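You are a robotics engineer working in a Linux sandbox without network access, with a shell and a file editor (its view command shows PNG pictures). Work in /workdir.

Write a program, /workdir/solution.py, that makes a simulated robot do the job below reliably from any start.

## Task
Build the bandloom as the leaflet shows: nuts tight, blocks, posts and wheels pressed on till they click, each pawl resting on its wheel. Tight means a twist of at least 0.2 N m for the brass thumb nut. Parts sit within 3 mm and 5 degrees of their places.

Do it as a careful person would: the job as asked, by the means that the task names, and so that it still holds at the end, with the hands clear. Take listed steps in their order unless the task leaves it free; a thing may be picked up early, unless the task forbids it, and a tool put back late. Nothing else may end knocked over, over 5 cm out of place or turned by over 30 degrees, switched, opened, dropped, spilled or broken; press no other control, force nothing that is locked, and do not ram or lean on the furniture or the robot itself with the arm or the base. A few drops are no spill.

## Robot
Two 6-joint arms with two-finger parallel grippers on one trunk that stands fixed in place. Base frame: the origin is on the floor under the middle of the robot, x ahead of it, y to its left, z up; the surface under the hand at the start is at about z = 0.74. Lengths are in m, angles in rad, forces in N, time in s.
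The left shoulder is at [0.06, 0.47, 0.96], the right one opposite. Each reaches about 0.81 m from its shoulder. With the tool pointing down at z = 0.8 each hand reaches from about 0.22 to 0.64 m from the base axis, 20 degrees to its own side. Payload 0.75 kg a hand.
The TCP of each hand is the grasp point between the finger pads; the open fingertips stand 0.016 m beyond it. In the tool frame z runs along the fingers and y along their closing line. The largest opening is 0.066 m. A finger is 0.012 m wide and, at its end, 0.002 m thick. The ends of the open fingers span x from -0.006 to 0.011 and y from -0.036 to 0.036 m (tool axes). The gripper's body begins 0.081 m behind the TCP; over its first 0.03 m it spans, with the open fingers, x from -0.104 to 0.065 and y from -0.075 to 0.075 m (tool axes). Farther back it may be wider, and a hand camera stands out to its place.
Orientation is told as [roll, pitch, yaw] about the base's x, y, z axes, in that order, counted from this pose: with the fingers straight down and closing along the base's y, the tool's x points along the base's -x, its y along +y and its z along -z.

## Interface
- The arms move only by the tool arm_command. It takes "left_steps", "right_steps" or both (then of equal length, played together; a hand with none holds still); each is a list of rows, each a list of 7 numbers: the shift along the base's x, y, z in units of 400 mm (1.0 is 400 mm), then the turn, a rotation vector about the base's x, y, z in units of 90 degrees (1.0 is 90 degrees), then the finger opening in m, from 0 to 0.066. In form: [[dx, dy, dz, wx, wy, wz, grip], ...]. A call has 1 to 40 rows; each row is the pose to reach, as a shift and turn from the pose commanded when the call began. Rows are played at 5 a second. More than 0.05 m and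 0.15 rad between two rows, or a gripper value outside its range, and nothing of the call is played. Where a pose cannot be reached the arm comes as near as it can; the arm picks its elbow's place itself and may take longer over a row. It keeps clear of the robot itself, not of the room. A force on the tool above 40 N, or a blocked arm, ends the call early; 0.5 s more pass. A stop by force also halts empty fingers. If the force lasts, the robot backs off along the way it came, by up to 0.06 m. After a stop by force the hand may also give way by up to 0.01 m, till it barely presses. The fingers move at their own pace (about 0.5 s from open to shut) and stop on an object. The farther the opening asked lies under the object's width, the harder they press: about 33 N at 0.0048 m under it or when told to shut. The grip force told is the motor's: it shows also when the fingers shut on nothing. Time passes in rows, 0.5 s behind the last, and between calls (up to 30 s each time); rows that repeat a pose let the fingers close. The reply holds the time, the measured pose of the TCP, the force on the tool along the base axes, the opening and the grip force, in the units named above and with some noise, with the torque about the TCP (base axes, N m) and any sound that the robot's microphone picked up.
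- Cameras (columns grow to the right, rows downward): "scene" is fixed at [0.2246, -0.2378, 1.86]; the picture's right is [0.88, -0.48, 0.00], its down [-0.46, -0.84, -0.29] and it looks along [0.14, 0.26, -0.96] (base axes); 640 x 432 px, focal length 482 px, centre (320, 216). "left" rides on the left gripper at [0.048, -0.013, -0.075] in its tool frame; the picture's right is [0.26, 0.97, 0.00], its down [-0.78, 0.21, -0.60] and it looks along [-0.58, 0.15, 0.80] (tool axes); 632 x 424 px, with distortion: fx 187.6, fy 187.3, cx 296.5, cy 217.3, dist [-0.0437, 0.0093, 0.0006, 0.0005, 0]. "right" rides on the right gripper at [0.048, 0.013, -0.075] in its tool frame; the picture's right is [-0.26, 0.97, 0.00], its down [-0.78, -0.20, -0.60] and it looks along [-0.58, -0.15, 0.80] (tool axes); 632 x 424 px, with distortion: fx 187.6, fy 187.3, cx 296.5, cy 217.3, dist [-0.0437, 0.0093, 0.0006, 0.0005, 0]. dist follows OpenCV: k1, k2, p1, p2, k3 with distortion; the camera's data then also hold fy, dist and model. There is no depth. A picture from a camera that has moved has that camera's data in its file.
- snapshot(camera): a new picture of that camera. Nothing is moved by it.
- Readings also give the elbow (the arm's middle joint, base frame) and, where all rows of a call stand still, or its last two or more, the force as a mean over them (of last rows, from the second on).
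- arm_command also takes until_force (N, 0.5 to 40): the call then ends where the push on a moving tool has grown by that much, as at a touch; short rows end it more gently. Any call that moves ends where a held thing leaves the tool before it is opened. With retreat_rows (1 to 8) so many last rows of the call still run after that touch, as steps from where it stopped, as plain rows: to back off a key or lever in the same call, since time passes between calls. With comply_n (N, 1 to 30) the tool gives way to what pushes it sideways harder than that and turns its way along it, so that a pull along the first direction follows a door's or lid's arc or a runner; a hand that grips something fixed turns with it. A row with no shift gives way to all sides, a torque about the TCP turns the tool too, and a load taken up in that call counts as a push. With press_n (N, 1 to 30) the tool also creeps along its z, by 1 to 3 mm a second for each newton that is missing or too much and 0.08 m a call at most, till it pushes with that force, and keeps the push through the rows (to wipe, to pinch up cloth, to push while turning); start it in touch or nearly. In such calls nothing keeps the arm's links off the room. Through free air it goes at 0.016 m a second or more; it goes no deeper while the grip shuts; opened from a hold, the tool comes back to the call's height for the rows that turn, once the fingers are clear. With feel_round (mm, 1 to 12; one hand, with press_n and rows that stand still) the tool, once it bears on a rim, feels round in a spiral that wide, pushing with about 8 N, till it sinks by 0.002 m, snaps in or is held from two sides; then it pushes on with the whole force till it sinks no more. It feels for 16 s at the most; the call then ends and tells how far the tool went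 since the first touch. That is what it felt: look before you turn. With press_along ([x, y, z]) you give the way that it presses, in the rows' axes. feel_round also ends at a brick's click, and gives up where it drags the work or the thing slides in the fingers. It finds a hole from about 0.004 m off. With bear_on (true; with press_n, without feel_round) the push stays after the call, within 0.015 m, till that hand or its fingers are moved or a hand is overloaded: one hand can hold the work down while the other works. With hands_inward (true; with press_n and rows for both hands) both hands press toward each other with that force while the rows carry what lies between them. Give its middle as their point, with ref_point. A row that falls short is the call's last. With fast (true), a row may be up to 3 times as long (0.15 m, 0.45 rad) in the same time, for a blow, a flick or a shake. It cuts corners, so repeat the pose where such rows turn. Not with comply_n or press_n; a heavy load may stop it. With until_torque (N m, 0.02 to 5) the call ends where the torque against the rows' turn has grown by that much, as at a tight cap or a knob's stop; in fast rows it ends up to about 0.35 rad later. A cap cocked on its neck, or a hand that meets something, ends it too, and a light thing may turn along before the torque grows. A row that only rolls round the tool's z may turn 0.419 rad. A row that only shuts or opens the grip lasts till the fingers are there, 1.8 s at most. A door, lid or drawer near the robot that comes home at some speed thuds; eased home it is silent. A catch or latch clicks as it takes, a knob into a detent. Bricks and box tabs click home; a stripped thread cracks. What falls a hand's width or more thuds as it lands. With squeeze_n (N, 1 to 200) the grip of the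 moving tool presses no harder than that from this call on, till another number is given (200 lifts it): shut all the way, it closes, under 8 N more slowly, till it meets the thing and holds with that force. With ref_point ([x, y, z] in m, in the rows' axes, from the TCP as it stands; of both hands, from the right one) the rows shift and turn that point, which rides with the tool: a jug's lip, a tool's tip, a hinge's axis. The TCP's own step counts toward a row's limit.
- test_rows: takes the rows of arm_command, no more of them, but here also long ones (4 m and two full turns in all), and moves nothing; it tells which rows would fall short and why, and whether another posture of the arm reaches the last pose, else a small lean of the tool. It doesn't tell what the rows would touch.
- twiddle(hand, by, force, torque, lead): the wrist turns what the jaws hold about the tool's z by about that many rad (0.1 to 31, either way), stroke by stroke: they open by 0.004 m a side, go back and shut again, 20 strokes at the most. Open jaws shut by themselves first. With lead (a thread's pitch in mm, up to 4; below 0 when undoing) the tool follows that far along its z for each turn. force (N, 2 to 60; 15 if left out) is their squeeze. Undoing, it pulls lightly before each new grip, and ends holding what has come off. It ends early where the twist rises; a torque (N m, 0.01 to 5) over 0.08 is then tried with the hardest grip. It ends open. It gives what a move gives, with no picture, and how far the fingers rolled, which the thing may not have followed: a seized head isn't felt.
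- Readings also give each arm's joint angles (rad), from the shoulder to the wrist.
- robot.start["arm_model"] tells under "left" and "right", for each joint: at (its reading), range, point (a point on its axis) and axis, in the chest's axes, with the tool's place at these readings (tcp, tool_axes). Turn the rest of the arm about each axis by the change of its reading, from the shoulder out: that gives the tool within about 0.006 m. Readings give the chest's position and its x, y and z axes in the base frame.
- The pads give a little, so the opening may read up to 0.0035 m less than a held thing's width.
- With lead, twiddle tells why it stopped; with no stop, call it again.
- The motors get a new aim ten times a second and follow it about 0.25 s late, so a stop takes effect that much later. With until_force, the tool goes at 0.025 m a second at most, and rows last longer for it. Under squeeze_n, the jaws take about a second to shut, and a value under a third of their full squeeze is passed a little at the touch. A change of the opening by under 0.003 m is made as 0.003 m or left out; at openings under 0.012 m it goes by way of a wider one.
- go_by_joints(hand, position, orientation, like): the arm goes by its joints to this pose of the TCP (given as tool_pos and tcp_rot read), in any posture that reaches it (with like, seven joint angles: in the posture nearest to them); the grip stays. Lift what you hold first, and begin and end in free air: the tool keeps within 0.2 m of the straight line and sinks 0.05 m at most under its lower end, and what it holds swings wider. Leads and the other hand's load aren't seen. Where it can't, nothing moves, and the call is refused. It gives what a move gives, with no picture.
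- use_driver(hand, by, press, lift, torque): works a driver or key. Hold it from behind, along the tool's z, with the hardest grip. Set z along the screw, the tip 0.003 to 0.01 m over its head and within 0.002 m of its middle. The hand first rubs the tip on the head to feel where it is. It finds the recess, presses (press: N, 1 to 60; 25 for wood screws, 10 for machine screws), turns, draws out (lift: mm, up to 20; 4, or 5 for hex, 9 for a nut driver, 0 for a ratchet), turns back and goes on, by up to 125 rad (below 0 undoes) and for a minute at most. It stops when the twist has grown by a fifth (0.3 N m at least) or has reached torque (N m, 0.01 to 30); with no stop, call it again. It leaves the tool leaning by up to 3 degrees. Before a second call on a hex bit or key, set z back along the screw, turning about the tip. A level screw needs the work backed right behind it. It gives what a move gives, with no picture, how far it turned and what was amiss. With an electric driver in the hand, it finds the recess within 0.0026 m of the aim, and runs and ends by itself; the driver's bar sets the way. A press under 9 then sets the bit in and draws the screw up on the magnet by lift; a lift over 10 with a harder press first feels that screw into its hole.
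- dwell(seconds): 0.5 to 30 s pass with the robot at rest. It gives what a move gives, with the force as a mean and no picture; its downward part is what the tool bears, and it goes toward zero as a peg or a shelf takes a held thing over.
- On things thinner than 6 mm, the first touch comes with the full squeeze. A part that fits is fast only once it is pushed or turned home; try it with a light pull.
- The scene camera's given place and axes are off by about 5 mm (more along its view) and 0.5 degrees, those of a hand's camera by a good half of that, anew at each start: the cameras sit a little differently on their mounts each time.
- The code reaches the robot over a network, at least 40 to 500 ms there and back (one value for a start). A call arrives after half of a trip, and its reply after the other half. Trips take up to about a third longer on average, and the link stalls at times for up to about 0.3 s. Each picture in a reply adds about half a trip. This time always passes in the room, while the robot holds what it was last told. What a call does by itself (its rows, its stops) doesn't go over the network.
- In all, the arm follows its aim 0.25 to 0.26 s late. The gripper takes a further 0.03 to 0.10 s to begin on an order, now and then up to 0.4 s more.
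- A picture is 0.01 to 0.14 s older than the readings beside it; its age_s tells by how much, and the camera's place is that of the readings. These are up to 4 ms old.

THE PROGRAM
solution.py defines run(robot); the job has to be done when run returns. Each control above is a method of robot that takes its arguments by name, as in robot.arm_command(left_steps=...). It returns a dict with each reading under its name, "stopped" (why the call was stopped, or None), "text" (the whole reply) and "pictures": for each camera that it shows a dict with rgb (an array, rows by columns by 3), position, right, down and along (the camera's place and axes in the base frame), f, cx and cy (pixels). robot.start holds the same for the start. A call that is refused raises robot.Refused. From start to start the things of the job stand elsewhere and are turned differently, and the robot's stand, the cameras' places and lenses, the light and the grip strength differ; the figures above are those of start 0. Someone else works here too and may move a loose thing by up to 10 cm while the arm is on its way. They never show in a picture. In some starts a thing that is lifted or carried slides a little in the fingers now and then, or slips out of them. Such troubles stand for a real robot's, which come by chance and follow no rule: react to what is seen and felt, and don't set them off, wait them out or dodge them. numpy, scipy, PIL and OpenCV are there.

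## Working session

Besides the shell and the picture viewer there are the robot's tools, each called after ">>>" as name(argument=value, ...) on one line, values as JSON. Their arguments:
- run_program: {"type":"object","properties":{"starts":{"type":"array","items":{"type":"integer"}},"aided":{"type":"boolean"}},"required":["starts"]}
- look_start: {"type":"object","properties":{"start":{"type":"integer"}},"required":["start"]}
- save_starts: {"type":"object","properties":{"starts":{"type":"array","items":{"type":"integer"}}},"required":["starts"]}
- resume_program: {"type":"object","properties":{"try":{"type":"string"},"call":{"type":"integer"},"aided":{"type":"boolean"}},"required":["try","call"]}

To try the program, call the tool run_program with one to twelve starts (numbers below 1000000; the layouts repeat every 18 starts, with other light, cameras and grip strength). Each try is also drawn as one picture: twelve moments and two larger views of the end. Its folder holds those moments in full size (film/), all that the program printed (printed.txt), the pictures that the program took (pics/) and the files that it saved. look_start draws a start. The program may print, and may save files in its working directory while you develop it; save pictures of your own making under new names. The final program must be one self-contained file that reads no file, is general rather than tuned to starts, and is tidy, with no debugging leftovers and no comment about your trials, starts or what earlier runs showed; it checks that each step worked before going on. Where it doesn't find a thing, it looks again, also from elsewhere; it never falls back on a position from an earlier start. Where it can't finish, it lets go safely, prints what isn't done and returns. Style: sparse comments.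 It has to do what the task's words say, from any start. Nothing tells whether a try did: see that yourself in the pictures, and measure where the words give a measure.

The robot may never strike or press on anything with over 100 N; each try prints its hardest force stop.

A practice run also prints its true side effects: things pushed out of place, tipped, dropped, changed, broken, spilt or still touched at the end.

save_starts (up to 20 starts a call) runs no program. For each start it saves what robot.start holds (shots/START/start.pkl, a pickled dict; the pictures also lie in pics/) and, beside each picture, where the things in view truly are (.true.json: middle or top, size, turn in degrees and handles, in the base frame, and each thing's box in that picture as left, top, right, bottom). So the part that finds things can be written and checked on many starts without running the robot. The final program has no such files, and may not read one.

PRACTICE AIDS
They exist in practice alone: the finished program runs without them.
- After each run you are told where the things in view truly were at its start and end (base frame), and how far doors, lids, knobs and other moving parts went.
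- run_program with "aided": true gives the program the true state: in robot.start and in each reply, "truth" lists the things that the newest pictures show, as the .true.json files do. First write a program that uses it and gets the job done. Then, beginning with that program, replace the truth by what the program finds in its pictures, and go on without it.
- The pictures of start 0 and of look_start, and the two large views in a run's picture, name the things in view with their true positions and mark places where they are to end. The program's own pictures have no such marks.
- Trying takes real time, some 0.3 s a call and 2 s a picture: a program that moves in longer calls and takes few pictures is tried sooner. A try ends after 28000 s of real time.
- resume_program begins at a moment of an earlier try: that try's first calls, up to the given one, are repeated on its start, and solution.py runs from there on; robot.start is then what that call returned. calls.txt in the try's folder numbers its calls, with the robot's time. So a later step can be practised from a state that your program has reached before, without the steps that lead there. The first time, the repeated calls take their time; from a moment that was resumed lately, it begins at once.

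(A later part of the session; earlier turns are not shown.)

```bash
cd /workdir; cat src/h_plan.py src/j_hands.py; cat dev/harness.py dev/x_j.py
```

```text
# ---------------------------------------------------------------- planning grasps

TIP = np.array([3.9, 0, 15.8]) * MM
BITES = {0.002: 0.5, 0.005: 0.1, 0.009: 0.0}
SPARE, BACK = 0.005, 0.035
PRESSED = BLOCK, POST, WHEEL
RAISED = np.radians([45, 30, 54, 63, 72])
WEDGE = Shape().solid(np.concatenate([FINGERS[0].hulls[0] / MM + (0, y, 0) for y in (0, SPARE / MM)])).done()
WEDGE_EDGES = np.concatenate([np.linspace(a, b, 10) for a, b in (((9, 0, 16), (17, 5, -27)), ((-1, 0, 16), (-16, 4, -27)),
                                                                 ((9, 7, 16), (17, 25, -27)), ((-1, 7, 16), (-16, 23, -27)))]) * MM
PALM_POINTS = np.float32(np.r_[grid((-25, 28), (-75, -35, 35, 75), [-70]), grid((-118, -70), (-24, 24), [-88]), grid([67], (-25, 25), [-70])] * MM)
MEETINGS = [(np.array([0.37 + x, -0.07 + y, z]), expm(w)) for z in (0.87, 0.91, 0.95)
            for x, y, w in ((0, 0, (0, 0, 0)), (0, -0.04, (0.3, 0, 0)), (0, 0, (0, -0.4, 0)), (0, 0, (0, 0.4, 0)), (0, 0, (-0.3, 0, 0)),
                            (0, 0, (0, 0, 0.4)), (0, 0, (0, 0, -0.4)))]


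class Goal:
    """Where a part belongs in the base's frame, and the way it goes in and how deep.

    play is how far it may stand out when it is let go, slides whether it is free along y.
    out, aside and spin tell how it was last seen to stand.
    """

    def __init__(self, kind, T, depth, way=-EZ):
        self.kind, self.T, self.depth, self.way = kind, T, depth * MM, way
        self.thing, self.done, self.clicked, self.presses, self.out, self.aside, self.spin = None, False, False, 0, 0.0, 0.0, 0.0
        self.play, self.slides = {NUT: 0.008, BLOCK: 0.009, HEDDLE: 0.008}.get(kind, 0.0045), kind in (BLOCK, POST, HEDDLE)

    def admits(self, T):
        """Whether a part at this pose in the base's frame is in its place, or as far in as it gets before it is driven home."""
        off = diff(self.kind.nearest(T, self.T), self.T).reshape(2, 3)
        (self.aside, tilt), (self.out, self.spin) = np.linalg.norm(np.cross(off, self.way), axis=1), -off @ self.way
        log('say', '  placed', mm(off), self.kind.name)  #dbg
        aside = norm(off[0] * (1, 0.5, 0)) if self.kind in (BLOCK, POST) else self.aside
        return (aside < (0.0023 if self.kind is HEDDLE else 0.003) and tilt * self.kind.shape.radius < 0.005 and abs(self.spin) < 0.25
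                and -0.003 < self.out < (0.009 if self.kind in (NUT, PAWL, *PRESSED) else 0.003))

    def station(self, planner, base, room):
        way = base.T[:3, :3] @ self.way
        station = Station(planner, self.poses(base), room, -way * (self.depth + 0.006), way, {NUT: 100, BLOCK: 3, POST: 3}.get(self.kind, 0.6))
        station.cost[..., planner.widths < 0.02] += np.inf if self.kind is NUT else 0
        station.cost[..., planner.widths > 0.02] += 1.5 if self.kind in (BLOCK, POST) else 0
        station.cost += np.maximum(RAISED - 0.8, 0)[:, None] * 2 if self.kind is PAWL else 0
        return station

    def poses(self, base):
        """The poses in which the part may be let go: a pawl raised, the bobbin half way down its spindle."""
        turns = turn(EZ, RAISED) if self.kind is PAWL else self.kind.same
        return base.T @ self.T @ at_mm(z=22 * (self.kind is BOBBIN)) @ turns


def goals():
    """The parts' places, in the leaflet's order."""
    across, ends, sides = turn(EZ, PI / 2), (-1, 1), (1, -1)
    return [Goal(PLAIN, at_mm(0, MID + 82) @ turn(EZ, PI), 21), Goal(EARED, at_mm(0, MID - 82), 21),
            *[Goal(NUT, at_mm(0, MID + 40 * s, 16.6), 11.2) for s in sides],
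            *[Goal(BRACE, at_mm(55 * e, MID, 30) @ across, 20) for e in ends],
            *[Goal(BEAM, at_mm(115 * e, MID, 51) @ UPRIGHT, 30) for e in ends],
            *[Goal(BLOCK, at_mm(115 * e, MID + 82 * s, 74.8), 17.3) for s in sides for e in ends],
            *[Goal(WHEEL, at_mm(115 * e, MID - 92.5, 51) @ UPRIGHT, 14.6, EY) for e in ends],
            *[Goal(PAWL, at_mm(82 * e, MID - 96.5, 79.5) @ UPRIGHT @ turn(EY, PI * (e < 0)), 16.5, EY) for e in ends],
            *[Goal(POST, at_mm(0, MID + 82 * s, 49.8), 11.7) for s in sides],
            Goal(BOBBIN, at_mm(70, 95.6, 27.5), 24), Goal(HEDDLE, at_mm(0, MID, 99.2) @ across, 14)]


@functools.cache
def grasps(kind):
    """Tool poses in the part's frame, one for each set that its symmetry makes alike, with their widths and costs."""
    rows, skin, tip = [], kind.shape.skin(0.003), TIP * (0.2 if kind is NUT else 0.8, 1, 1)
    for (p, axis, width), (bite, cost) in itertools.product(kind.pinches, BITES.items()):
        poses = (pose(swing(EY, axis), p) @ turn(EY, np.arange(24) * PI / 12)[:, None] @ HALF_TURN @ pose(p=bite * EZ - tip)).reshape(-1, 4, 4)
        lever = norm(np.cross(kind.centre - p, axis))
        for G in poses:
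            P = apply(inv(G), skin)
            P[:, 1] = abs(P[:, 1])
            if PALM.distance(P[::4]).min() > 0.01 and FINGERS[0].distance(P - (width / 2 + 0.002) * EY).min() > 0.0008:
                rows.append((G, width, cost + 150 * kind.mass * lever))
    G, widths, costs = map(np.array, zip(*rows))
    copies = np.unique((kind.same[:, None] @ G).reshape(-1, 16).round(4) + 0.0, axis=0, return_inverse=True)[1].reshape(-1, len(G))
    keep = np.sort(np.unique(copies.min(0), return_index=True)[1])
    return G[keep], widths[keep], costs[keep]


def tightness(gap):
    return np.where(gap > 0.001, 0.3 * (0.004 / np.clip(gap, 0.001, 0.01)) ** 2 - 0.048, np.inf)


def awkwardness(q):
    """A cost for joints near their limits."""
    room = slack(q)
    return np.where(room > 0.02, 0.03 / np.clip(room, 0.02, 0.3) - 0.1, np.inf)


class Station:
    """What each arm's grasps cost for a part at any of some poses; `entry` leads out of its place.

    The costs are first guessed, and raised by a check for collisions when a plan relies on them.
    """

    def __init__(self, planner, poses, room, entry, way=-EZ, strictness=0.4, skews=(0,)):
        self.planner, self.room, self.entry = planner, room, entry
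        self.poses, skews = np.tile(poses, (len(skews), 1, 1)), np.repeat(skews, len(poses))
        self.tools = self.poses[:, None] @ planner.grasps @ (pose(p=TIP) @ turn(EX, skews) @ pose(p=-TIP))[:, None]
        self.cost, self.checked = np.full((2,) + self.tools.shape[:2], np.inf), set()
        s, g = np.nonzero(self.tools[..., 2, 2] < -0.2)
        T = self.tools[s, g]
        tips = WEDGE_EDGES[::10] + planner.widths[g, None, None] / 2 * EY
        tips = apply(T, np.concatenate([tips, tips * (1, -1, 1)], 1))
        height = (tips[..., 2] - level_at(room.things, tips)).min(1)
        cost = np.where(height > 0.0005, 0.0003 / height.clip(0.0005, 0.003) - 0.1, np.inf) + strictness * angle(T[:, :3, 2], way) ** 2
        cost += 8 * abs(skews[s])
        for a, arm in enumerate(planner.arms):
            q = arm.joints(np.array([T, moved(T, entry), T @ shift(z=-BACK)]))
            self.cost[a, s, g] = cost + awkwardness(q).max(0) + np.where(abs(q - q[0]).max((0, 2)) < 1, 0, np.inf)

    def best(self, a, g):
        """The poses of the part and of the tool."""
        s = np.argmin(self.cost[a, :, g])
        return self.poses[s], self.tools[s, g]

    def confirm(self, a, g):
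        s = np.argmin(self.cost[a, :, g])
        if (a, s, g) in self.checked:
            return True
        T, arm, width = self.tools[s, g], self.planner.arms[a], self.planner.widths[g]
        hand = hand_solids(T, width + 2 * SPARE)
        gap = self.room.clearance(hand[1:] + hand_solids(T, width)[1:] + hand_solids(moved(T, self.entry * 0.7), width)[1:], 0.01, False)
        bulk = [(PALM, T), (PALM, moved(T, self.entry * 1.4)), (PALM, T @ shift(z=-BACK)), (FOREARM, arm.frames(arm.joints(T))[1])]
        gap = min(gap, self.room.clearance(bulk, 0.015) - 0.005) if gap > 0 else gap
        self.cost[a, s, g] += tightness(gap)
        self.checked.add((a, s, g))
        return False


class Planner:
    """Finds chains of grasps that bring a part from one station to another, passing it from hand to hand on the way.

    If the part is held, that grasp is added as the last one. Grasps like the shunned ones cost more.
    """

    def __init__(self, arms, kind, room, shunned):
        self.arms, self.kind, self.room, self.skip = arms, kind, room, 4 * len(shunned) % len(MEETINGS)
        self.grasps, self.widths, self.own = grasps(kind)
        for G in shunned:
            self.own = self.own + 0.8 * np.exp(-(((kind.same[:, None] @ self.grasps - G) * (2, 2, 2, 80)) ** 2).sum((2, 3)).min(0))
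        self.holding = np.full((2, len(self.own) + 1), np.inf)
        for a, arm in enumerate(arms):
            if arm.held:
                self.grasps, self.widths, self.own = np.r_[self.grasps, [inv(arm.hold)]], np.r_[self.widths, arm.width], np.r_[self.own, 0]
                self.holding[a, -1] = 0
        self.copies = kind.same[::1 + kind.round]
        facing = self.grasps[:, :3, 2] @ np.swapaxes((self.copies[:, None] @ self.grasps)[..., :3, 2], 1, 2)
        self.passes, self.which, self.meetings = np.float32(self.passing(facing).min(0)), {}, {}

    @staticmethod
    def passing(facing):
        """The least cost of a handover, from the cosine of the angle between the hands."""
        return np.where((facing < 0.7) & (facing > -0.9), 2 + 0.5 * (facing + 0.3) ** 2, np.inf)

    def check_fingers(self, g):
        """Raises the costs of handovers from this grasp by how near the fingers come."""
        T = np.float32(inv(self.grasps[g]) @ self.copies[:, None] @ self.grasps)
        cost = self.passing(T[..., 2, 2])
        s, h = np.nonzero(np.isfinite(cost) & (T[..., 2, 2] > -0.15))
        cost[s, h] += tightness(PALM.distance(apply(T[s, h], PALM_POINTS).reshape(-1, 3)).reshape(len(s), -1).min(1, initial=1) - 0.011)
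        s, h = np.nonzero(cost < np.inf)
        P = np.float32(WEDGE_EDGES + self.widths[h, None, None] / 2 * EY)
        P = apply(T[s, h], np.concatenate([P, P * np.float32([1, -1, 1])], 1))
        P[..., 1] = abs(P[..., 1]) - self.widths[g] / 2
        cost[s, h] += 2 * tightness(WEDGE.distance(P.reshape(-1, 3)).reshape(P.shape[:2]).min(1, initial=1) - 0.001)
        self.passes[g] = self.passes[:, g] = np.maximum(self.passes[g], cost.min(0))
        self.which[g] = cost.argmin(0)

    def meeting(self, a, g, h):
        """A pose of the part in which arm a can pass it on, and the other hand's pose in the part's frame; or None."""
        tools = [self.grasps[g], self.copies[self.which[g][h]] @ self.grasps[h]]
        solids = [s for G, i in zip(tools, (g, h)) for s in hand_solids(G, self.widths[i] + 2 * SPARE)]
        if PALM.distance(apply(inv(tools[0]) @ tools[1], PALM.skin(0.012))).min() < 0.012:
            return None
        up, left = -unit(tools[0][:3, 2] + tools[1][:3, 2]), unit(tools[1][:3, 2] - tools[0][:3, 2]) * self.arms[a].sign
        frame = inv(pose(np.array([np.cross(left, up), left, up]).T, self.kind.centre))
        for p, R in MEETINGS[self.skip:] + MEETINGS[:self.skip]:
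            T = pose(R, p) @ frame
            if (all(slack(self.arms[i].joints(T @ G @ shift(z=-d))) > 0.1 for i, G in zip((a, 1 - a), tools) for d in (0, BACK))
                    and self.room.clearance([(shape, T @ U) for shape, U in solids + [(self.kind.shape, np.eye(4))]], 0.03) >= 0.03):
                return T, tools[1]
        return None

    def confirm(self, a, g, h):
        if g not in self.which:
            return self.check_fingers(g)
        if (a, g, h) not in self.meetings:
            self.meetings[a, g, h] = self.meeting(a, g, h)
        if not self.meetings[a, g, h]:
            self.passes[g, h] = np.inf
        return self.meetings[a, g, h]

    def chain(self, start, end, limit=12):
        """The cost and the (arm, grasp) links of the cheapest chain; without a start it begins with the grasp that holds."""
        for _ in range(3000):
            first, ahead = start.cost.min(1) if start else self.holding, [np.float32(end.cost.min(1) + self.own)]
            while len(ahead) < 4 and min(limit, (first + ahead).min()) > first.min() + ahead[0].min() + 2 * len(ahead):
                ahead.append((self.passes + ahead[-1][::-1, None]).min(2) + np.float32(self.own))
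            total = first + ahead
            n, a, g = best_of(-total)
            if not total[n, a, g] < limit:
                break
            links = [(a, g)]
            for rest in ahead[:n][::-1]:
                links.append((1 - a, np.argmin(self.passes[g] + rest[1 - a])))
                a, g = links[-1]
            if all([not start or start.confirm(*links[0]), end.confirm(a, g)]) and all(self.confirm(*p, q[1]) for p, q in zip(links, links[1:])):
                return total.min(), links
        return np.inf, []


# ---------------------------------------------------------------- taking, passing and putting down

def dragged(T, point, ways, girth, steps=6):
    """The poses of a thing with that radius of gyration, while one of its points is dragged straight along each of the ways."""
    T, path = np.broadcast_to(T, (len(ways), 4, 4)), []
    for _ in range(steps):
        r = T[:, :3, :3] @ point * (1, 1, 0)
        spin = np.cross(r, ways / steps) / (girth ** 2 + (r * r).sum(1, keepdims=True))
        T = nudged(T, np.c_[ways / steps - np.cross(spin, r), spin])
        path.append(T)


class Hands(Eyes):
    def __init__(self, robot):
        super().__init__(robot)
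        self.goals = goals()

    def far(self, P):
        """How far the points lie from the nearer shoulder."""
        return np.min([np.linalg.norm(P[..., :2] - arm.shoulder[:2], axis=-1) for arm in self.arms], 0)

    def stand_off(self, arm, T, gap):
        """Takes the hand to behind the pose T, well behind if there is room."""
        self.park(self.other(arm))
        room = self.room(arm=arm)
        far = [U for U in T @ pose(p=np.outer((0.085, 0.07, 0.055), -EZ)) if slack(arm.joints(U)) > 0.03 and room.clearance(hand_solids(U, gap)) > 0.005]
        self.travel(arm, far[0] if far else T @ shift(z=-BACK), gap)

    def reach(self, arm, thing, G):
        """From just behind it, goes to the pose G in the thing's frame."""
        for back, speed in ((0.012, 0.01), (0, 0.005)):
            T = thing.T @ G @ shift(z=-back)
            self.line(arm, T, speed)
            if norm((arm.tool() - T)[:3, 3]) > 0.008 and norm(arm.force) > 10:
                arm.stopped, thing.lost = 'something is in its way', thing in self.loose()
                self.check(arm)
        self.settle(arm, thing.T @ G, 0.001)

    def close(self, arm, thing, G, width):
        tip = pose(p=TIP)
        miss = diff(inv(thing.T @ G @ tip) @ arm.tool() @ tip, np.eye(4))
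        axis = max((sign * axis for _, axis, _ in thing.kind.pinches for sign in (1, -1)), key=lambda axis: axis @ G[:3, 1])
        G = G @ tip if thing.kind.round else pose(swing(G[:3, 1], axis) @ G[:3, :3], apply(G, TIP))
        if norm(miss[:3]) < 0.006:
            arm.set_grip(0)
        log('say', '  close', arm.side, thing.kind.name, 'miss', mm(miss), 'gap', mm([arm.gap, width]), arm.squeeze)  #dbg
< truncated lines 266-283 >
...ay_out(self, thing):
        """The shift that lifts the thing, or draws it out of a place on the loom."""
        for goal in self.goals:
            off = apply(inv(self.base.T), thing.T[:3, 3]) - goal.T[:3, 3]
            if goal.kind is thing.kind and norm(np.cross(off, goal.way)) < 0.006 and abs(off @ goal.way) < goal.depth:
                return -self.base.T[:3, :3] @ goal.way * (goal.depth + 0.01 + 0.022 * (goal.kind is BOBBIN))
        return 0.03 * EZ

    def pick(self, arm, thing, G, width):
        out, self.trying = self.way_out(thing), G
        self.stand_off(arm, thing.T @ G, width + 2 * SPARE)
        for near in range(2):
            if near:
                self.line(arm, thing.T @ G @ shift(z=-BACK), 0.02)
            before = thing.T
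            self.look(arm, thing)
            log('say', '  seen', mm(diff(thing.T, before)), 'fit %.2f' % thing.fit)  #dbg
            if thing.fit < max(0.44 + 0.06 * (thing.shape.radius > 0.06) - 0.05 * self.failures, 0.25):
                thing.T, thing.lost, self.trying = before, True, None
                self.duds.append(thing.centre)
                raise Mishap(f'the {thing.kind.name} is not where it was')
        self.reach(arm, thing, G)
        self.close(arm, thing, G, width)
        self.line(arm, moved(arm.tool(), out), 0.006)
        self.look(arm)

    def hand_over(self, giver, T, G, width):
        """Holds the part out at T for the other hand, which takes it at G in the part's frame."""
        taker, thing, self.trying = self.other(giver), giver.held, G
        self.travel(giver, T @ inv(giver.hold))
        self.look_in_hand(giver, [giver.snapshot()])
        self.travel(taker, thing.T @ G @ shift(z=-BACK), width + 2 * SPARE)
        self.look_across(taker, thing)
        self.reach(taker, thing, G)
        self.close(taker, thing, G, width)
        self.let_go(giver)
        self.check(taker)
        self.park(giver)
        self.look_in_hand(taker, [taker.snapshot()])

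    def look_across(self, arm, thing):
        """Corrects where the hand is by the part that the other hand holds."""
        view, scenery = arm.snapshot(), self.scenery()
        before = view.T
        adjust([(view, thing)], [[view], [thing]], spread((0.0015, 0.006), (0.0003, 0.015)), (5, 4, 3, 2.5, 2, 1.5, 1.2, 1), scenery)
        arm.bias = view.T @ inv(before) @ arm.bias
        log('look', self, [view], [thing])  #dbg
        log('say', '  across fit %.2f' % rate(thing, [view], scenery))  #dbg

    def fetch(self, things, destination):
        """Brings one of the things into a hand that can take it to a station. Returns the arm and the part's pose there."""
        kind = things[0].kind
        for _ in range(6):
            planner = Planner(self.arms, kind, self.room(), self.shunned)
            end, cost, links = destination(planner), 12, []
            holder = next((arm for arm in self.arms if arm.held), None)
            for thing in [None] if holder else things:
                skews = (0,) if kind.round or kind.mass > 0.03 else (0, -0.15, 0.15, -0.3, 0.3)
                start = thing and Station(planner, thing.T @ kind.same, self.room(thing), self.way_out(thing), skews=skews)
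                option = planner.chain(start, end, cost)
                if option[1]:
                    (cost, links), chosen = option, (thing, start)
            log('say', 'plan', kind.name, '%.1f' % cost, ['LR'[a] + '%.0f' % (planner.widths[g] / MM) for a, g in links])  #dbg
            if not links:
                raise Stuck(f'no way to move the {kind.name}')
            (a, g), (thing, start) = links[0], chosen
            if not holder:
                self.pick(self.arms[a], thing, inv(thing.T) @ start.best(a, g)[1], planner.widths[g])
            elif len(links) > 1:
                self.hand_over(holder, *planner.meetings[a, g, links[1][1]], planner.widths[links[1][1]])
            else:
                return holder, end.best(a, g)[0]
            log('checkpoint', self, 'holding ' + kind.name)  #dbg
        raise Mishap(f'the {kind.name} does not come to lie right in the hand')

    def put_aside(self, thing, taken=()):
        """Lays the thing on a free spot nearby; `taken` are solids to keep away from as well."""
        kind, mat, room = thing.kind, self.things[0], Room([t for t in self.things if t is not thing], taken)
        up = kind.ups[0] if self.failures < 4 else thing.T[2, :3]
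        poses = kind.resting(up, np.arange(12) * PI / 6, np.zeros((12, 2)), 0.0)
        spots = apply(mat.T, grid(np.arange(-0.15, 0.12, 0.015), np.arange(-0.52, 0.65, 0.015), [0])) * (1, 1, 0)
        P = spots[:, None, None] + apply(poses, kind.shape.skin(kind.shape.radius / 2.5))
        free = KDTree(np.concatenate(room.patches)[::3, :2]).query(P[..., :2], distance_upper_bound=0.05)[0].min(2)
        P = (P[:, :, None] + ROUND[::6, None, :3, 0] * 0.015).reshape(len(spots), 12, -1, 3)
        P[..., 2] = level_at(self.things, P)
        across, along, level = np.moveaxis(apply(inv(mat.T), P), -1, 0)
        mottled = tones(sample(self.scene.rgb, self.scene.project(P))).std(2) @ (2, 2, 1) * (level[..., 0] < -0.002)
        cost = (np.linalg.norm(spots - thing.centre, axis=1) + 3 * (self.far(spots) - 0.5).clip(0))[:, None] + mottled
        cost += 10 * (0.045 - free).clip(0) + 100 * (0.015 - free).clip(0) + 9 * (np.ptp(level, axis=2) > 0.002)
        cost += 9 * ((across < -0.19) | (along < -0.55) | (along > 0.68)).any(2)
        i = np.argmin(np.sort(cost)[:, :6].mean(1))
        log('say', 'aside', spots[i], mm(free[i].clip(0, 1), 0), cost[i].round(2))  #dbg
        poses = poses[cost[i] < cost[i].min() + 0.2][:1 if kind.round and abs(up[2]) > 0.99 else 12]
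        poses = (moved(poses, spots[i] + level_at(self.things, spots[i]) * EZ)[:, None] @ kind.same).reshape(-1, 4, 4)
        try:
            arm, T = self.fetch([thing], lambda planner: Station(planner, poses, self.room(thing), 0.02 * EZ))
        except Stuck:
            if thing.in_hand:
                raise
            return self.shove(thing)
        self.travel(arm, moved(T, 0.025 * EZ) @ inv(arm.hold))
        self.look(arm)
        self.line(arm, T @ inv(arm.hold), 0.005, push=-3 * EZ)
        self.let_go(arm)
        thing.T = rested(kind, thing.T, self.things)
        self.look(arm, thing)
        thing.lost = thing.fit < 0.4

    def shove(self, thing):
        """Pushes a thing that cannot be taken as it lies to where it can, with shut fingertips."""
        kind, P, room, rest = thing.kind, apply(thing.T, thing.shape.skin(0.004)), self.room(), self.room(thing)
        planner, centre, options = Planner(self.arms, kind, room, []), pose(p=thing.centre), []
        for _ in range(6000):
            way, length = expm(self.rng.uniform(0, 2 * PI) * EZ)[0], self.rng.uniform(0.02, 0.06)
            lane = P[abs((P - self.rng.choice(P)) @ np.cross(EZ, way)) < 0.005]
            touch = lane[np.argmin(lane @ way)]
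            tips = touch + np.outer(np.linspace(-self.rng.uniform(0.012, 0.035), length, 6), way)
            tips[:, 2] = level_at(self.things, tips[:, None] + ROUND[::6, :3, 0] * 0.008).max() + 0.004
            tools = pose(self.rng.choice(STANCES), tips) @ pose(p=-TIP)
            arm = max(self.arms, key=lambda arm: slack(arm.joints(tools[0])))
            if len(options) < 150 and slack(arm.joints(np.r_[tools, tools @ shift(z=-BACK)])).min() > 0.05 and tips[0, 2] < lane[:, 2].max() - 0.004:
                path = dragged(centre, touch - thing.centre, length * way[None], 0.5 * kind.shape.radius)[:, 0] @ inv(centre) @ thing.T
                gap = min([room.clearance(hand_solids(tools[0], 0), 0.004)] + [rest.clearance(hand_solids(T, 0), 0.004) for T in tools[1:]])
                free = [rest.clearance([(kind.shape, T)], ground=False) for T in path[1::2]]
                ground = level_at(self.things, apply(path[-1] @ inv(thing.T), P))
                if gap > 0.001 and min(free) > -0.001 and ground.mean() < level_at(self.things, P).mean() + 0.001 and path[-1, 0, 3] > 0.28:
                    end = rested(kind, path[-1], self.things)
                    cost = min(Station(planner, end @ kind.same, rest, 0.03 * EZ).cost.min(), 2) + 10 * max(self.far(apply(end, kind.centre)) - 0.55, 0)
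                    options.append((cost + tightness(gap) - 50 * free[-1] + 3 * length, arm, inv(thing.T) @ tools[0], tips[-1] - tips[0], end))
        if not options:
            raise Mishap(f'the {kind.name} cannot be got at')
        cost, arm, G, way, end = min(options, key=lambda option: option[0])
        log('say', 'shove', kind.name, len(options), '%.2f' % cost, mm(way, 0), 'tilt %.2f' % angle((thing.T @ G)[:3, 2], -EZ), mm(diff(end, thing.T), 0))  #dbg
        self.park(self.other(arm))
        self.travel(arm, thing.T @ G @ shift(z=-BACK), 0.0)
        self.look(arm)
        self.reach(arm, thing, G)
        thing.T, thing.lost = end, True
        self.line(arm, moved(arm.tool(), way), 0.005)
        self.line(arm, moved(arm.tool(), -0.005 * unit(way)) @ shift(z=-BACK))
# dev harness: call counting, checkpoints, overlays
import io, traceback, glob
sys.path.insert(0,'/workdir/dev')
def mm(x,k=1): return ' '.join('%.*f'%(k,v*1e3) for v in np.ravel(x))
OUT=open('trace.txt','a')
def say(*a): print('[%d]'%Proxy.n,*a,file=OUT,flush=True)
class Proxy:
    n=0;last=None
    def __init__(s,r): s.r=r;s.start=r.start;s.Refused=r.Refused
    def __getattr__(s,name):
        f=getattr(s.r,name)
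        def call(**k):
            Proxy.n+=1
            if Proxy.n>LIMIT: raise Halt('call limit')
            try: out=f(**k)
            except s.Refused as e: say('REFUSED',name,str(e)[:200]);raise
            if 'left_tool_pos' in out:
                Proxy.last=(Proxy.n,key(out))
                extra=[l for l in out['text'].splitlines() if not any(l.startswith(p) for p in ('clock','left_','right_','chest','left joints allow','right joints allow')) and 'joints allow' not in l]
                if extra or out['stopped']: say('  >>',name,out['stopped'] or '',' / '.join(l for l in extra if l!=out['stopped'])[:700])
            return out
        return call
def key(r): return '%.1f_%s'%(r['clock'],'_'.join('%.4f'%x for x in np.r_[r['left_tool_pos'][:2],r['right_tool_pos'][:2]]))
NAMED={k.name+str(i):k for i,k in enumerate(KINDS+[SHEET,LEAFLET,PLATE]+[k for k,_ in FITTINGS])}
NAMED.update({'shape'+n:k.shape for n,k in list(NAMED.items())})
class Halt(BaseException): pass
LIMIT=2300
class Out(pickle.Pickler):
    def persistent_id(s,o):
        if isinstance(o,Proxy): return 'robot'
        if isinstance(o,(Kind,Shape)): return next(n for n,k in NAMED.items() if k is o)
    def reducer_override(s,o):
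        if isinstance(o,np.random.Generator): return np.random.default_rng,(int(o.bit_generator.state['state']['state']%1000),)
        if isinstance(o,View): o.maps={}
        if isinstance(o,type) and o.__module__==View.__module__: return str,('cls:'+o.__name__,)
        if type(o).__module__==View.__module__ and not isinstance(o,type) and not callable(o): return getattr,(Maker,type(o).__name__),o.__dict__
        return NotImplemented
class _Maker:
    def __getattr__(s,n): c=globals()[n];return c.__new__(c)
    def __reduce__(s): raise
Maker=_Maker()
Out.persistent_id0=Out.persistent_id
Out.persistent_id=lambda s,o:'maker' if o is Maker else s.persistent_id0(o)
def dump(o,path):
    with open(path,'wb') as f: Out(f).dump(o)
def undump(path,robot=None):
    class In(pickle.Unpickler):
        def persistent_load(s,n): return robot if n=='robot' else Maker if n=='maker' else NAMED[n]
    return In(open(path,'rb')).load()
def checkpoint(job,what=''):
    os.makedirs('/workdir/dev/ck',exist_ok=True)
    dump((Proxy.last[0],job),'/workdir/dev/ck/%s.pkl'%Proxy.last[1]);say('== checkpoint',Proxy.last[0],what,'cpu %.0f'%time.process_time())
def on_hold(job,views,d,f):
    say('  hold',mm(d),'fit %.2f'%f,*(['%.2f'%rate(copy.copy(job.held[0]),[v],[t for t in job.scenery() if not t.in_hand]) for v in views] if len(views)>1 else []));on_look(job,views,[])
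def on_look(job,views,marks):
    views[0].second=views[1:]
    dump((job,views[0]),'look%04d.pkl'%Proxy.n) if KEEP else 0
    views[0].second=[]
KEEP=True
def on_survey(job,views):
    dump((job,views),'survey.pkl')
    say(' '.join('%s %s'%(k.name[:3],','.join('%d'%(100*t.merit) for t in job.things if t.kind is k)+'-'*(k.count-sum(t.kind is k for t in job.things))) for k in KINDS[1:]))
def on_mishap(e):
    say('MISHAP',e) if isinstance(e,Mishap) else say('MISHAP BUG',traceback.format_exc()[-700:])
    on_mishap.n=getattr(on_mishap,'n',0)+1
    if on_mishap.n>24: raise Halt('mishaps')
def on_review(job,goal,views):
    if goal is job.goals[0]: dump((job,views),'review.pkl')
    if goal.kind not in (PAWL,BOBBIN,HEDDLE): job.sight(goal,views);goal.thing.T=job.base.T@goal.T
HOOKS.update(mishap=on_mishap,review=on_review,look=on_look,survey=on_survey,checkpoint=checkpoint,say=say,hold=on_hold)
def begin(robot,cls):
    robot=Proxy(robot)
    if robot.start['clock']>0:
        num=lambda k:np.array(k.split('_'),float)*(.01,1,1,1,1)
        f=min(sorted(glob.glob('/workdir/dev/ck/*.pkl'),key=os.path.getmtime)[::-1],key=lambda f:round(abs(num(os.path.basename(f)[:-4])-num(key(robot.start)))@(3,1,1,1,1),3))
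        assert abs(num(os.path.basename(f)[:-4])-num(key(robot.start))).max()<.03,(f,key(robot.start))
        n,job=undump(f,robot);Proxy.n=n;Proxy.last=(n,key(robot.start))
        job.__class__=cls
        for a in job.arms: a.read(robot.start)
        job.heard.clear()
        for a in job.arms:
            if abs(a.aim-a.q-a.lead(a.q,0)).max()>.015 and not a.held: a.aim,a.adrift=a.q+a.lead(a.q,0),1.
        fresh=goals()
        for g,h in zip(fresh,job.goals): g.__dict__.update({k:v for k,v in h.__dict__.items() if k in ('thing','done','clicked','presses','out','spin','aside')})
        job.goals=fresh
        return job,True
    job=cls(robot)
    for a in job.arms: a.lens.rgb=None
    return job,False
exec(open('/workdir/dev/harness.py').read())
def run(robot):
    job,resumed=begin(robot,Job)
    try:
        try:
            for goal in [g for g in job.goals if not g.done][:1]:
                for arm in job.arms:
                    if arm.held and norm((arm.held.T-job.base.T@goal.T)[:3,3])<.009: job.release(arm,goal)
            if not resumed: job.prepare()
            elif len(job.loom)==1 and not any(t.kind in (PLAIN,EARED) for t in job.held): job.persist(job.site_base,tries=4)
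            job.build()
        except Mishap as e: say('GAVE UP',e)
        with contextlib.suppress(Mishap): job.withdraw()
    except Halt as e: say('GAVE UP halt',e)
    import resource;say('END cpu %.0f mem %d'%(time.process_time(),resource.getrusage(0).ru_maxrss/1000),'UNDONE',[g.kind.name for g in job.goals if not g.done]);savelog()
    print('undone',[g.kind.name for g in job.goals if not g.done])
```

```bash
cd /workdir; sed -n 44,70p src/j_hands.py; cat src/k_build.py
```

```text
        miss = diff(inv(thing.T @ G @ tip) @ arm.tool() @ tip, np.eye(4))
        axis = max((sign * axis for _, axis, _ in thing.kind.pinches for sign in (1, -1)), key=lambda axis: axis @ G[:3, 1])
        G = G @ tip if thing.kind.round else pose(swing(G[:3, 1], axis) @ G[:3, :3], apply(G, TIP))
        if norm(miss[:3]) < 0.006:
            arm.set_grip(0)
        log('say', '  close', arm.side, thing.kind.name, 'miss', mm(miss), 'gap', mm([arm.gap, width]), arm.squeeze)  #dbg
        if not -0.003 - 0.08 * width * thing.kind.round < arm.gap - width < 0.003:
            self.back_off(arm, width)
            thing.lost = not thing.in_hand
            raise Mishap(f'the fingers missed the {thing.kind.name}')
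        arm.held, arm.hold, arm.width = thing, tip @ inv(G @ nudged(np.eye(4), miss * (1, 0, 1, 0, 1, 0))), arm.gap
        arm.load, thing.in_hand = thing.kind.mass, True
        self.still = [t for t in self.still if t is not thing]

    def back_off(self, arm, width):
        arm.set_grip(width + 2 * SPARE)
        self.line(arm, arm.tool() @ shift(z=-BACK))

    def let_go(self, arm):
        arm.held.in_hand = self.other(arm).held is arm.held
        arm.held, arm.load = None, 0.0
        self.back_off(arm, arm.width)

    def way_out(self, thing):
        """The shift that lifts the thing, or draws it out of a place on the loom."""
        for goal in self.goals:
            off = apply(inv(self.base.T), thing.T[:3, 3]) - goal.T[:3, 3]


# ---------------------------------------------------------------- building

TIGHT = 0.26


class Builder(Hands):
    drags = 0

    def stretch(self, T):
        """How awkward the places on a base at these poses are for the arms."""
        places = [goal for goal in self.goals if goal.kind in (NUT, BOBBIN, *PRESSED)]
        far = self.far(apply(T, [goal.T[:3, 3] for goal in places]))
        return ((far - [0.56 if goal.kind is NUT else 0.585 for goal in places]).clip(0) ** 2) @ [20000 if goal.kind is NUT else 600 for goal in places]

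    def beside(self, T, things, margin):
        """For each pose of the base, which of the things are nearer than the margin to its outline or to the wheels' way."""
        def distance(P):
            x, y, z = np.moveaxis(P, -1, 0)
            return np.maximum(abs(x) - PLATE.shape.hi[0], np.maximum(y, -y - 0.055 * (z > 0.025)) - PLATE.shape.hi[1]).min(-1)

        return np.array([distance(apply(inv(T), apply(t.T, t.shape.skin(0.01)))) < margin for t in things])

    def site_base(self):
        """Drags the base by a pin to where the arms reach its places, and clears the ground there first."""
        mat = self.things[0]
        for _ in range(12):
            self.take_stock()
            small = [t for t in self.loose() if t.shape.radius < 0.06]
            fixed = [t for t in self.things[1:] if t not in small + self.loom]
            ways, best = grid(*[np.arange(-12, 13) * 0.01] * 2, [0]), (np.inf,)
            for x, y, _, h in PINS[:6]:
                pin = np.array([x, y, h]) * MM
                path = dragged(self.base.T, pin, ways, 0.1)
                corners = apply(inv(mat.T) @ path[-1], PLATE.shape.corners)
                overhang = np.maximum(mat.shape.lo - corners, corners - mat.shape.hi)[..., :2].max((1, 2)).clip(0)
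                near = self.beside(path[-1], small, 0.02) | self.beside(path[2], small, 0.005)
                cost = (self.stretch(path[-1]) + 0.7 * near.sum(0) + (overhang / 0.01) ** 2 + 4 * np.linalg.norm(ways, axis=1) + ways.any(1) * (0.7 + 2 * self.drags + 0.5 * (h < 20))
                        + 9 * (self.beside(path[-1], fixed, 0.012) | self.beside(path[2], fixed, 0.004)).sum(0)
                        + 99 * ways.any(1) * (norm((apply(self.base.T, pin) - self.arms[0].shoulder)[:2]) > 0.66))
                i = np.argmin(cost)
                if cost[i] < best[0]:
                    best = cost[i], pin, ways[i], path[:, i], [t for t, close in zip(small, near[:, i]) if close]
            _, pin, way, path, blocking = best
            log('say', 'site', best[0], mm(pin, 0), mm(way, 0), 'stretch', self.stretch(self.base.T), self.stretch(path[-1]), [t.kind.name for t in blocking])  #dbg
            if blocking:
                self.put_aside(blocking[0], [(PLATE.shape, T @ at_mm(y=y)) for T in path[[2, -1]] for y in (0, -55)])
            elif way.any():
                self.drag(pin, way)
                self.drags += 1
            else:
                return
            log('checkpoint', self, 'site')  #dbg

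    def drag(self, pin, way):
        arm, start = self.arms[0], apply(self.base.T, pin - 0.007 * EZ * (pin[2] > 0.02) - 0.006 * EZ * (pin[2] < 0.02))
        self.park(self.other(arm))
        out = unit((start - arm.shoulder) * (1, 1, 0))
        options = [pose(expm(np.cross(out, EZ) * tilt) @ expm(EZ * heading(out)) @ DOWN, start) @ pose(p=-TIP) for tilt in (0, 0.2, 0.4, 0.6)]
        T = next(T for T in options if slack(arm.joints(moved(T, np.array([0 * way, way, 0.03 * EZ])))).min() > 0.1)
        G = inv(self.base.T) @ T
        self.travel(arm, T @ shift(z=-BACK), 0.02)
        self.look(arm)
        self.reach(arm, self.base, G)
        arm.set_grip(0)
        before = arm.tool()
        if arm.gap > 0.003:
            self.line(arm, moved(before, way), 0.005, push=unit(way) * 6)
            way = (arm.tool() - before)[:3, 3] * (1, 1, 0)
            self.base.T = dragged(self.base.T, pin, way[None], 0.1, 30)[-1, 0]
        self.back_off(arm, 0.01)
        self.line(arm, moved(arm.tool(), 0.04 * EZ), grip=WIDEST)
        self.find_loom(arm.snapshot(), 0.024)
        self.look(arm)

    def insert(self, arm, goal, place):
        """Puts the held part to its place, given in the base's frame, searching under a light push where it sticks."""
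        def tool(out, aside=0.0, spin=0.0):
            motion = np.concatenate(np.broadcast_arrays(aside - np.multiply.outer(out, way), np.multiply.outer(spin, way)), -1)
            return nudged(self.base.T @ aim, motion) @ inv(arm.hold)

        def off():
            return diff(inv(self.base.T) @ arm.held.T, aim)

        def left():
            return -off()[:3] @ goal.way

        def go(out, free):
            self.line(arm, tool(out), 0.002)
            arm.steer(self.base.T[:3, :3] @ (off()[:3] * free))
            log('say', '  tap', mm(off()), arm.force)  #dbg

        def spiral(out):
            s, start = np.linspace(0, 1, 38), self.rng.uniform(0, 2 * PI)
            angles, size = 16 * s + start, np.minimum(6 * s, 1.2 - 1.2 * s)
            aside = np.outer(np.cos(angles), self.base.T[:3, 0]) + np.outer(np.sin(angles), np.cross(way, self.base.T[:3, 0]))
            spin = min(0.06, 0.004 / goal.kind.shape.radius) * np.sin(27 * s + start) * (upright and goal.kind not in (NUT, BOBBIN))
            arm.sweep(arm.joints(tool(out - stride * (0.35 + 0.45 * s), 0.7 * stride * size[:, None] * aside, size * spin)), np.zeros(3))
            self.check(arm)

        def enter():
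            """Taps the part in as far as it goes. Tells whether that is far enough, and in the right place."""
            while (out := left()) > 0.2 * stride:
                go(max(out - stride, -stride / 2), across)
                if left() > out - 0.4 * stride:
                    break
            if left() < goal.play:
                self.look(arm)
                log('say', '  in', mm(off()))  #dbg
            return left() < goal.play and not astray()

        def astray():
            return norm((inv(self.base.T) @ arm.held.T - place)[:3, 3] * across * (1, 0.4 if goal.slides else 1, 1)) > 0.0032

        way, upright, across = self.base.T[:3, :3] @ goal.way, goal.way[2] < 0, 1 - abs(goal.way)
        aim, stride = place, 0.008 if upright else 0.005
        self.park(self.other(arm))
        self.travel(arm, tool(goal.depth + 0.014))
        self.look(arm)
        self.watch(arm, np.array([arm.tool(), tool(goal.depth / 2), tool(-0.003), tool(0.0) @ shift(z=-BACK)]))
        for attempt in range(12):
            if attempt % 3 == 0 or astray() and left() < goal.depth - 0.003:
                out = goal.depth if attempt == 0 or astray() else left()
                self.line(arm, moved(arm.tool(), (left() - out - 0.004) * way), 0.005)
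                arm.unsure = attempt in (3, 9)
                self.look(arm)
                aim = moved(place, self.rng.normal(0, 0.0012 * (attempt > 3), 3) * across)
                self.settle(arm, tool(out + 0.002), 0.0006, 4)
                log('say', '  hover', mm(off()))  #dbg
            else:
                spiral(left())
                self.look(arm)
                log('say', '  spiral', mm(off()), arm.force)  #dbg
            if enter():
                break
        else:
            self.line(arm, moved(arm.tool(), (left() - goal.depth - 0.014) * way))
            raise Mishap(f'the {goal.kind.name} does not go in')
        aim = place
        for again in range(2 * goal.slides):
            out = left() + 0.002
            for _ in range(5):
                if abs(off()[1]) > 0.001 and not self.listen(goal):
                    go(out, EY)
            if goal.kind is HEDDLE:
                return go(0.0, EY)
            if self.press(arm, goal, 24, left() + 0.003) or again:
                return
            self.look(arm)

    def put_in(self, goal):
        """Brings a part to the goal and lets it go there. Returns the arm that did it."""
        if not self.held and not self.loose(goal.kind):
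            self.search([goal.kind])
        if not self.held and not self.loose(goal.kind):
            raise Mishap(f'no {goal.kind.name} is to be found')
        near = [t for t in self.loose(goal.kind) if not self.held and overlap(t, Thing(goal.kind, self.base.T @ goal.T)) > -0.005][:1]
        try:
            arm, T = self.fetch(self.held or near or self.loose(goal.kind), lambda planner: goal.station(planner, self.base, self.room(*near)))
        except Stuck:
            self.make_way(goal)
            raise
        self.insert(arm, goal, inv(self.base.T) @ T)
        log('checkpoint', self, 'inserted ' + goal.kind.name)  #dbg
        return self.release(arm, goal)

    def make_way(self, goal):
        """When no grasp will do: looks again, then moves the part, and in turn with that what lies near it or its place."""
        thing = self.rng.choice(self.held or self.loose(goal.kind))
        near = [t for t in self.loose() if t is not thing and max(overlap(t, thing), overlap(t, Thing(goal.kind, self.base.T @ goal.T))) > -0.03]
        if not self.failures and not self.held:
            thing.lost = True
            self.duds.append(thing.centre)
        else:
            self.put_aside(self.rng.choice(near) if near and self.failures % 3 == 0 and not self.held else thing)

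    def release(self, arm, goal):
        goal.thing, arm.held.T = arm.held, self.base.T @ goal.T
        self.loom.append(goal.thing)
        before = len(self.heard)
        self.let_go(arm)
        if 'thud' in self.heard[before:] and goal.kind is not BOBBIN:
            self.disown(goal)
            raise Mishap(f'the {goal.kind.name} fell off')
        return arm

    def sight(self, goal, views):
        """Fits the goal's part to the views, near its place. Tells whether they show it there."""
        thing, way = goal.thing, self.base.T[:3, :3] @ goal.way
        scenery, along = [t for t in self.scenery() if t is not thing], np.outer(way, way)
        prior = spread((0.001, 0.02)) + block_diag(0.003 ** 2 * along, 0.06 ** 2 * along)
        starts = [moved(goal.T, y * EY - out * goal.way) @ turn(EZ, lift) for y in (0, -0.004, 0.004)[:1 + 2 * goal.slides]
                  for lift in (0, 0.12)[:1 + (goal.kind is PAWL)] for out in (0, 0.004, 0.008, 0.012)]
        found = fittest(fitted(thing, self.base.T @ start, views, scenery, prior) for start in starts)
        sharpen(found, views, scenery, prior)
        if goal.kind is HEDDLE:
            found = fitted(thing, lengthwise(found, views, scenery), views, scenery, prior)
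        thing.T, thing.fit = found.T, found.fit
        log('say', '  sight', len(views), '%.2f' % thing.fit)  #dbg
        return goal.admits(inv(self.base.T) @ thing.T) and thing.fit > (0.47 if len(views) < 3 else 0.42)

    def inspect(self, goal, arm=None):
        """Makes sure that the goal's part is in its place: by its click, by the hand that is there, else from several sides."""
        (xy, (z,)), face = np.split(apply(self.base.T @ goal.T, goal.kind.centre), [2]), unit(0.5 * EZ - self.base.T[:3, :3] @ goal.way)
        if not (goal.kind in PRESSED and self.listen(goal) or arm and goal.kind is not PAWL and self.sight(goal, self.look(arm))
                or self.sight(goal, self.gather(xy - 0.03, xy + 0.03, 4, max(MAT + 0.11, z + 0.05 * face[2]), z, self.loom, face))):
            self.disown(goal)
            raise Mishap(f'the {goal.kind.name} is not in its place')

    def disown(self, goal):
        self.loom.remove(goal.thing)
        goal.thing.lost, goal.thing, goal.done, goal.clicked = True, None, False, False

    def place(self, goal):
        self.take_stock()
        stray = [t for t in self.loose(goal.kind) if not goal.thing and not self.held and norm((t.T - self.base.T @ goal.T)[:3, 3]) < 0.01]
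        if stray and goal.presses < 3 and goal.admits(inv(self.base.T) @ stray[0].T):
            goal.thing = stray[0]
            self.loom.append(goal.thing)
        else:
            self.inspect(goal, None if goal.thing else self.put_in(goal))
        if goal.kind is NUT:
            self.screw(goal)
        elif goal.kind is PAWL:
            with contextlib.suppress(Blocked):
                self.bed(goal)
        if not self.listen(goal) and goal.kind in PRESSED:
            self.press_home(goal)
        goal.done, goal.thing.T = True, self.base.T @ goal.T
        log('checkpoint', self, 'placed ' + goal.kind.name)  #dbg

    def listen(self, goal):
        """Whether the goal's part has clicked in; a pop casts doubt on its neighbours too."""
        for sound in self.heard:
            for other in self.goals if sound == 'pop' else ():
                if other.kind in PRESSED and norm((other.T - goal.T)[:3, 3]) < 0.06:
                    other.done = other.clicked = False
            goal.clicked = sound in ('snap', 'click')
        self.heard.clear()
        return goal.clicked

    def press(self, arm, goal, limit, depth):
        """Pushes straight down, harder and harder, until the part snaps in or gives way, and then only lightly."""
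        start, force, aside, last = arm.tool(), 4, np.zeros(3), 0.0
        while force < 58 and not (self.listen(goal) or arm.stopped or force > 8 and arm.force[2] > limit + 8 * (force < 36)):
            miss = (arm.tool() - start)[:3, 3]
            if miss[2] < -depth:
                break
            force += 4 if last - miss[2] < 0.001 else 1
            aside, last = np.clip(aside - 0.5 * miss * (1, 1, 0), -0.003, 0.003), miss[2]
            arm.play([arm.pushing(arm.joints(moved(start, aside + last * EZ)), -force * EZ)] * 3)
            log('say', '  press', force, mm(diff(inv(self.base.T) @ arm.tool(), inv(self.base.T) @ start)[:3]), arm.force)  #dbg
        arm.play(np.linspace(arm.aim, arm.pushing(arm.q, -4 * EZ), 4)[1:])
        return self.listen(goal)

    def approach(self, places, gap, leans):
        """Takes the hand that suits best to just behind one of the fingertips' poses, given in the base's frame, leaning if need be.

        Returns the arm and the tool's pose at that place.
        """
        def cost(arm, G, lean):
            T = self.base.T @ G
            reach = awkwardness(arm.joints(np.array([T, T @ shift(z=-BACK)]))).max() + norm(lean) ** 2
            if reach < np.inf:
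                reach += tightness(min(room.clearance(hand_solids(T @ shift(z=-back), gap), 0.01) for back in (0.006, 0.02, BACK)))
            return reach

        room = self.room()
        options = [(arm, place @ pose(expm(lean)) @ flip @ pose(p=-TIP), lean)
                   for place, arm, flip, lean in itertools.product(places, self.arms, HALF_TURN, np.array(leans))]
        arm, G, lean = min(options, key=lambda option: cost(*option))
        log('say', '  approach', arm.side, '%.2f' % cost(arm, G, lean), lean, mm(apply(G, TIP), 0))  #dbg
        if cost(arm, G, lean) == np.inf:
            raise Blocked('no hand gets to the place')
        self.stand_off(arm, self.base.T @ G, gap)
        self.look(arm)
        self.line(arm, self.base.T @ G @ shift(z=-BACK), 0.02)
        self.look(arm)
        return arm, G

    def pinch(self, places, gap):
        """Pinches a part against the side's wall. Returns the arm that did it."""
        arm, G = self.approach(places, gap, np.outer(np.arange(-3, 4) * 0.27, EY))
        self.reach(arm, self.base, G)
        arm.set_grip(0)
        log('say', '  pinch', mm(arm.gap), arm.squeeze, mm(diff(inv(self.base.T) @ arm.tool(), G)))  #dbg
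        self.back_off(arm, gap - 2 * SPARE)
        return arm

    def press_home(self, goal):
        """Pinches a wheel on; or pushes a block or a post down with the fingertips, after pinching it flush with the wall."""
        x, y, z = goal.T[:3, 3]
        if goal.kind is WHEEL:
            arm = self.pinch([pose(expm(-0.27 * s * EZ) @ DOWN, (x + 0.0165 * s, y - 0.0065, z + 0.003)) for s in (np.sign(x), -np.sign(x))], WIDEST)
        else:
            if goal.presses or goal.aside > 0.0015:
                arm = self.pinch([pose(DOWN, (x + s * (0.006 if goal.kind is BLOCK else 0.009), y, z - 0.005)) for s in (1, -1)], 0.032)
                self.line(arm, moved(arm.tool(), 0.75 * goal.kind.shape.hi[2] * EZ))
            place = pose(expm(PI / 2 * EZ * (goal.kind is POST)) @ DOWN, (x, y, z + goal.kind.shape.hi[2] + max(goal.out, 0.002) + 0.004))
            arm, G = self.approach([place], 0.015 if goal.kind is POST else 0.003, LEANS[:17])
            self.reach(arm, self.base, G)
            self.line(arm, moved(arm.tool(), -0.004 * EZ), 0.002)
            self.press(arm, goal, 33, 0.012)
            self.line(arm, arm.tool() @ shift(z=-BACK))
        goal.presses += 1
        self.inspect(goal, arm)
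        if not self.listen(goal) and (goal.out > 0.0012 or goal.presses < 2):
            if goal.presses % 3 == 0:
                self.disown(goal)
            raise Mishap(f'the {goal.kind.name} does not click')

    def bed(self, goal):
        """Pinches a pawl up to the wall if it stands off, and turns the wheel on until the pawl drops between two teeth."""
        x, y, z = goal.T[:3, 3]
        for attempt in range(5):
            if goal.out > 0.0013 and attempt % 3 == 0:
                self.pinch([pose(DOWN, (x + 0.011 * np.sign(x), y + 0.006, z - 0.004))], 0.05)
            elif goal.spin * np.sign(x) > 0.08:
                arm, G = self.approach(pose(expm(np.outer((1.1, 1.57, 2), EZ)) @ DOWN, (x + 0.052 * np.sign(x), y - 0.002, z - 0.008)), 0.0, LEANS)
                self.reach(arm, self.base, G)
                self.line(arm, moved(arm.tool(), -0.013 * EZ), 0.002)
                self.line(arm, arm.tool() @ shift(z=-BACK - 0.013))
            else:
                return
            self.inspect(goal)

    def screw(self, goal):
        """Runs the nut down its stud, stroke by stroke, and near the end in short steps while watching the twist."""
        def joints(rolls, height=0.0):
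            level = pose(DOWN, (self.base.T @ goal.T)[:3, 3] + (thread + height) * EZ)
            return arm.joints(level @ turn(EZ, rolls - arm.joints(level)[5]) @ pose(p=-TIP))

        nut, thread, idle, twist = goal.thing, np.clip(goal.out, 0, 0.006), [0.1], 0.0
        arm, _ = self.approach([pose(DOWN, goal.T[:3, 3] + 0.013 * EZ)], 0.032, [(0, 0, 0)])
        for _ in range(14):
            arm.glide([joints(arm.q[5], 0.013)], grip=0.032)
            arm.roll(-2.8)
            nut.T = self.base.T @ goal.T @ shift(z=thread)
            self.look(arm)
            arm.glide([joints(-2.8, 0.006), joints(-2.8)], 0.004)
            arm.settle(joints(-2.8), 0.001)
            arm.set_grip(0)
            gripped, start, roll = abs(arm.gap - 0.025) < 0.003, apply(arm.tool(), TIP), -2.8
            while gripped and roll < 2.75 and twist < TIGHT and arm.gap > 0.023 and norm(apply(arm.tool(), TIP) - start) < 0.006:
                step = min(0.08 if twist > 0.07 else 0.28 if thread < 0.003 else 5.6, 2.8 - roll)
                path, roll = joints(np.linspace(roll, roll + step, int(step / 0.14) + 2)), roll + step
                turned = arm.sweep(path, -6 * EZ, **{'until_torque': 0.2} if step > 1 else {})
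                twist = arm.torque[2] - np.median(idle) if turned else max(twist, 0.1)
                idle += [arm.torque[2]] if turned and twist < 0.07 else []
                log('say', '  twist', '%.2f %.2f' % (arm.q[5], twist), mm(apply(inv(arm.tool()), nut.T[:3, 3])), mm(arm.gap)) if twist > 0.07 or step > 1 else 0  #dbg
                if not turned:
                    break
            thread = max(thread - (arm.q[5] + 2.8) / (2 * PI) * MM, 0.0)
            arm.glide([arm.q])
            arm.set_grip(0.032)
            if twist >= TIGHT or not gripped:
                break
        self.line(arm, arm.tool() @ shift(z=-BACK))
        self.inspect(goal, arm)
        if twist < TIGHT or goal.out > 0.003:
            raise Mishap('the nut does not come tight')
```

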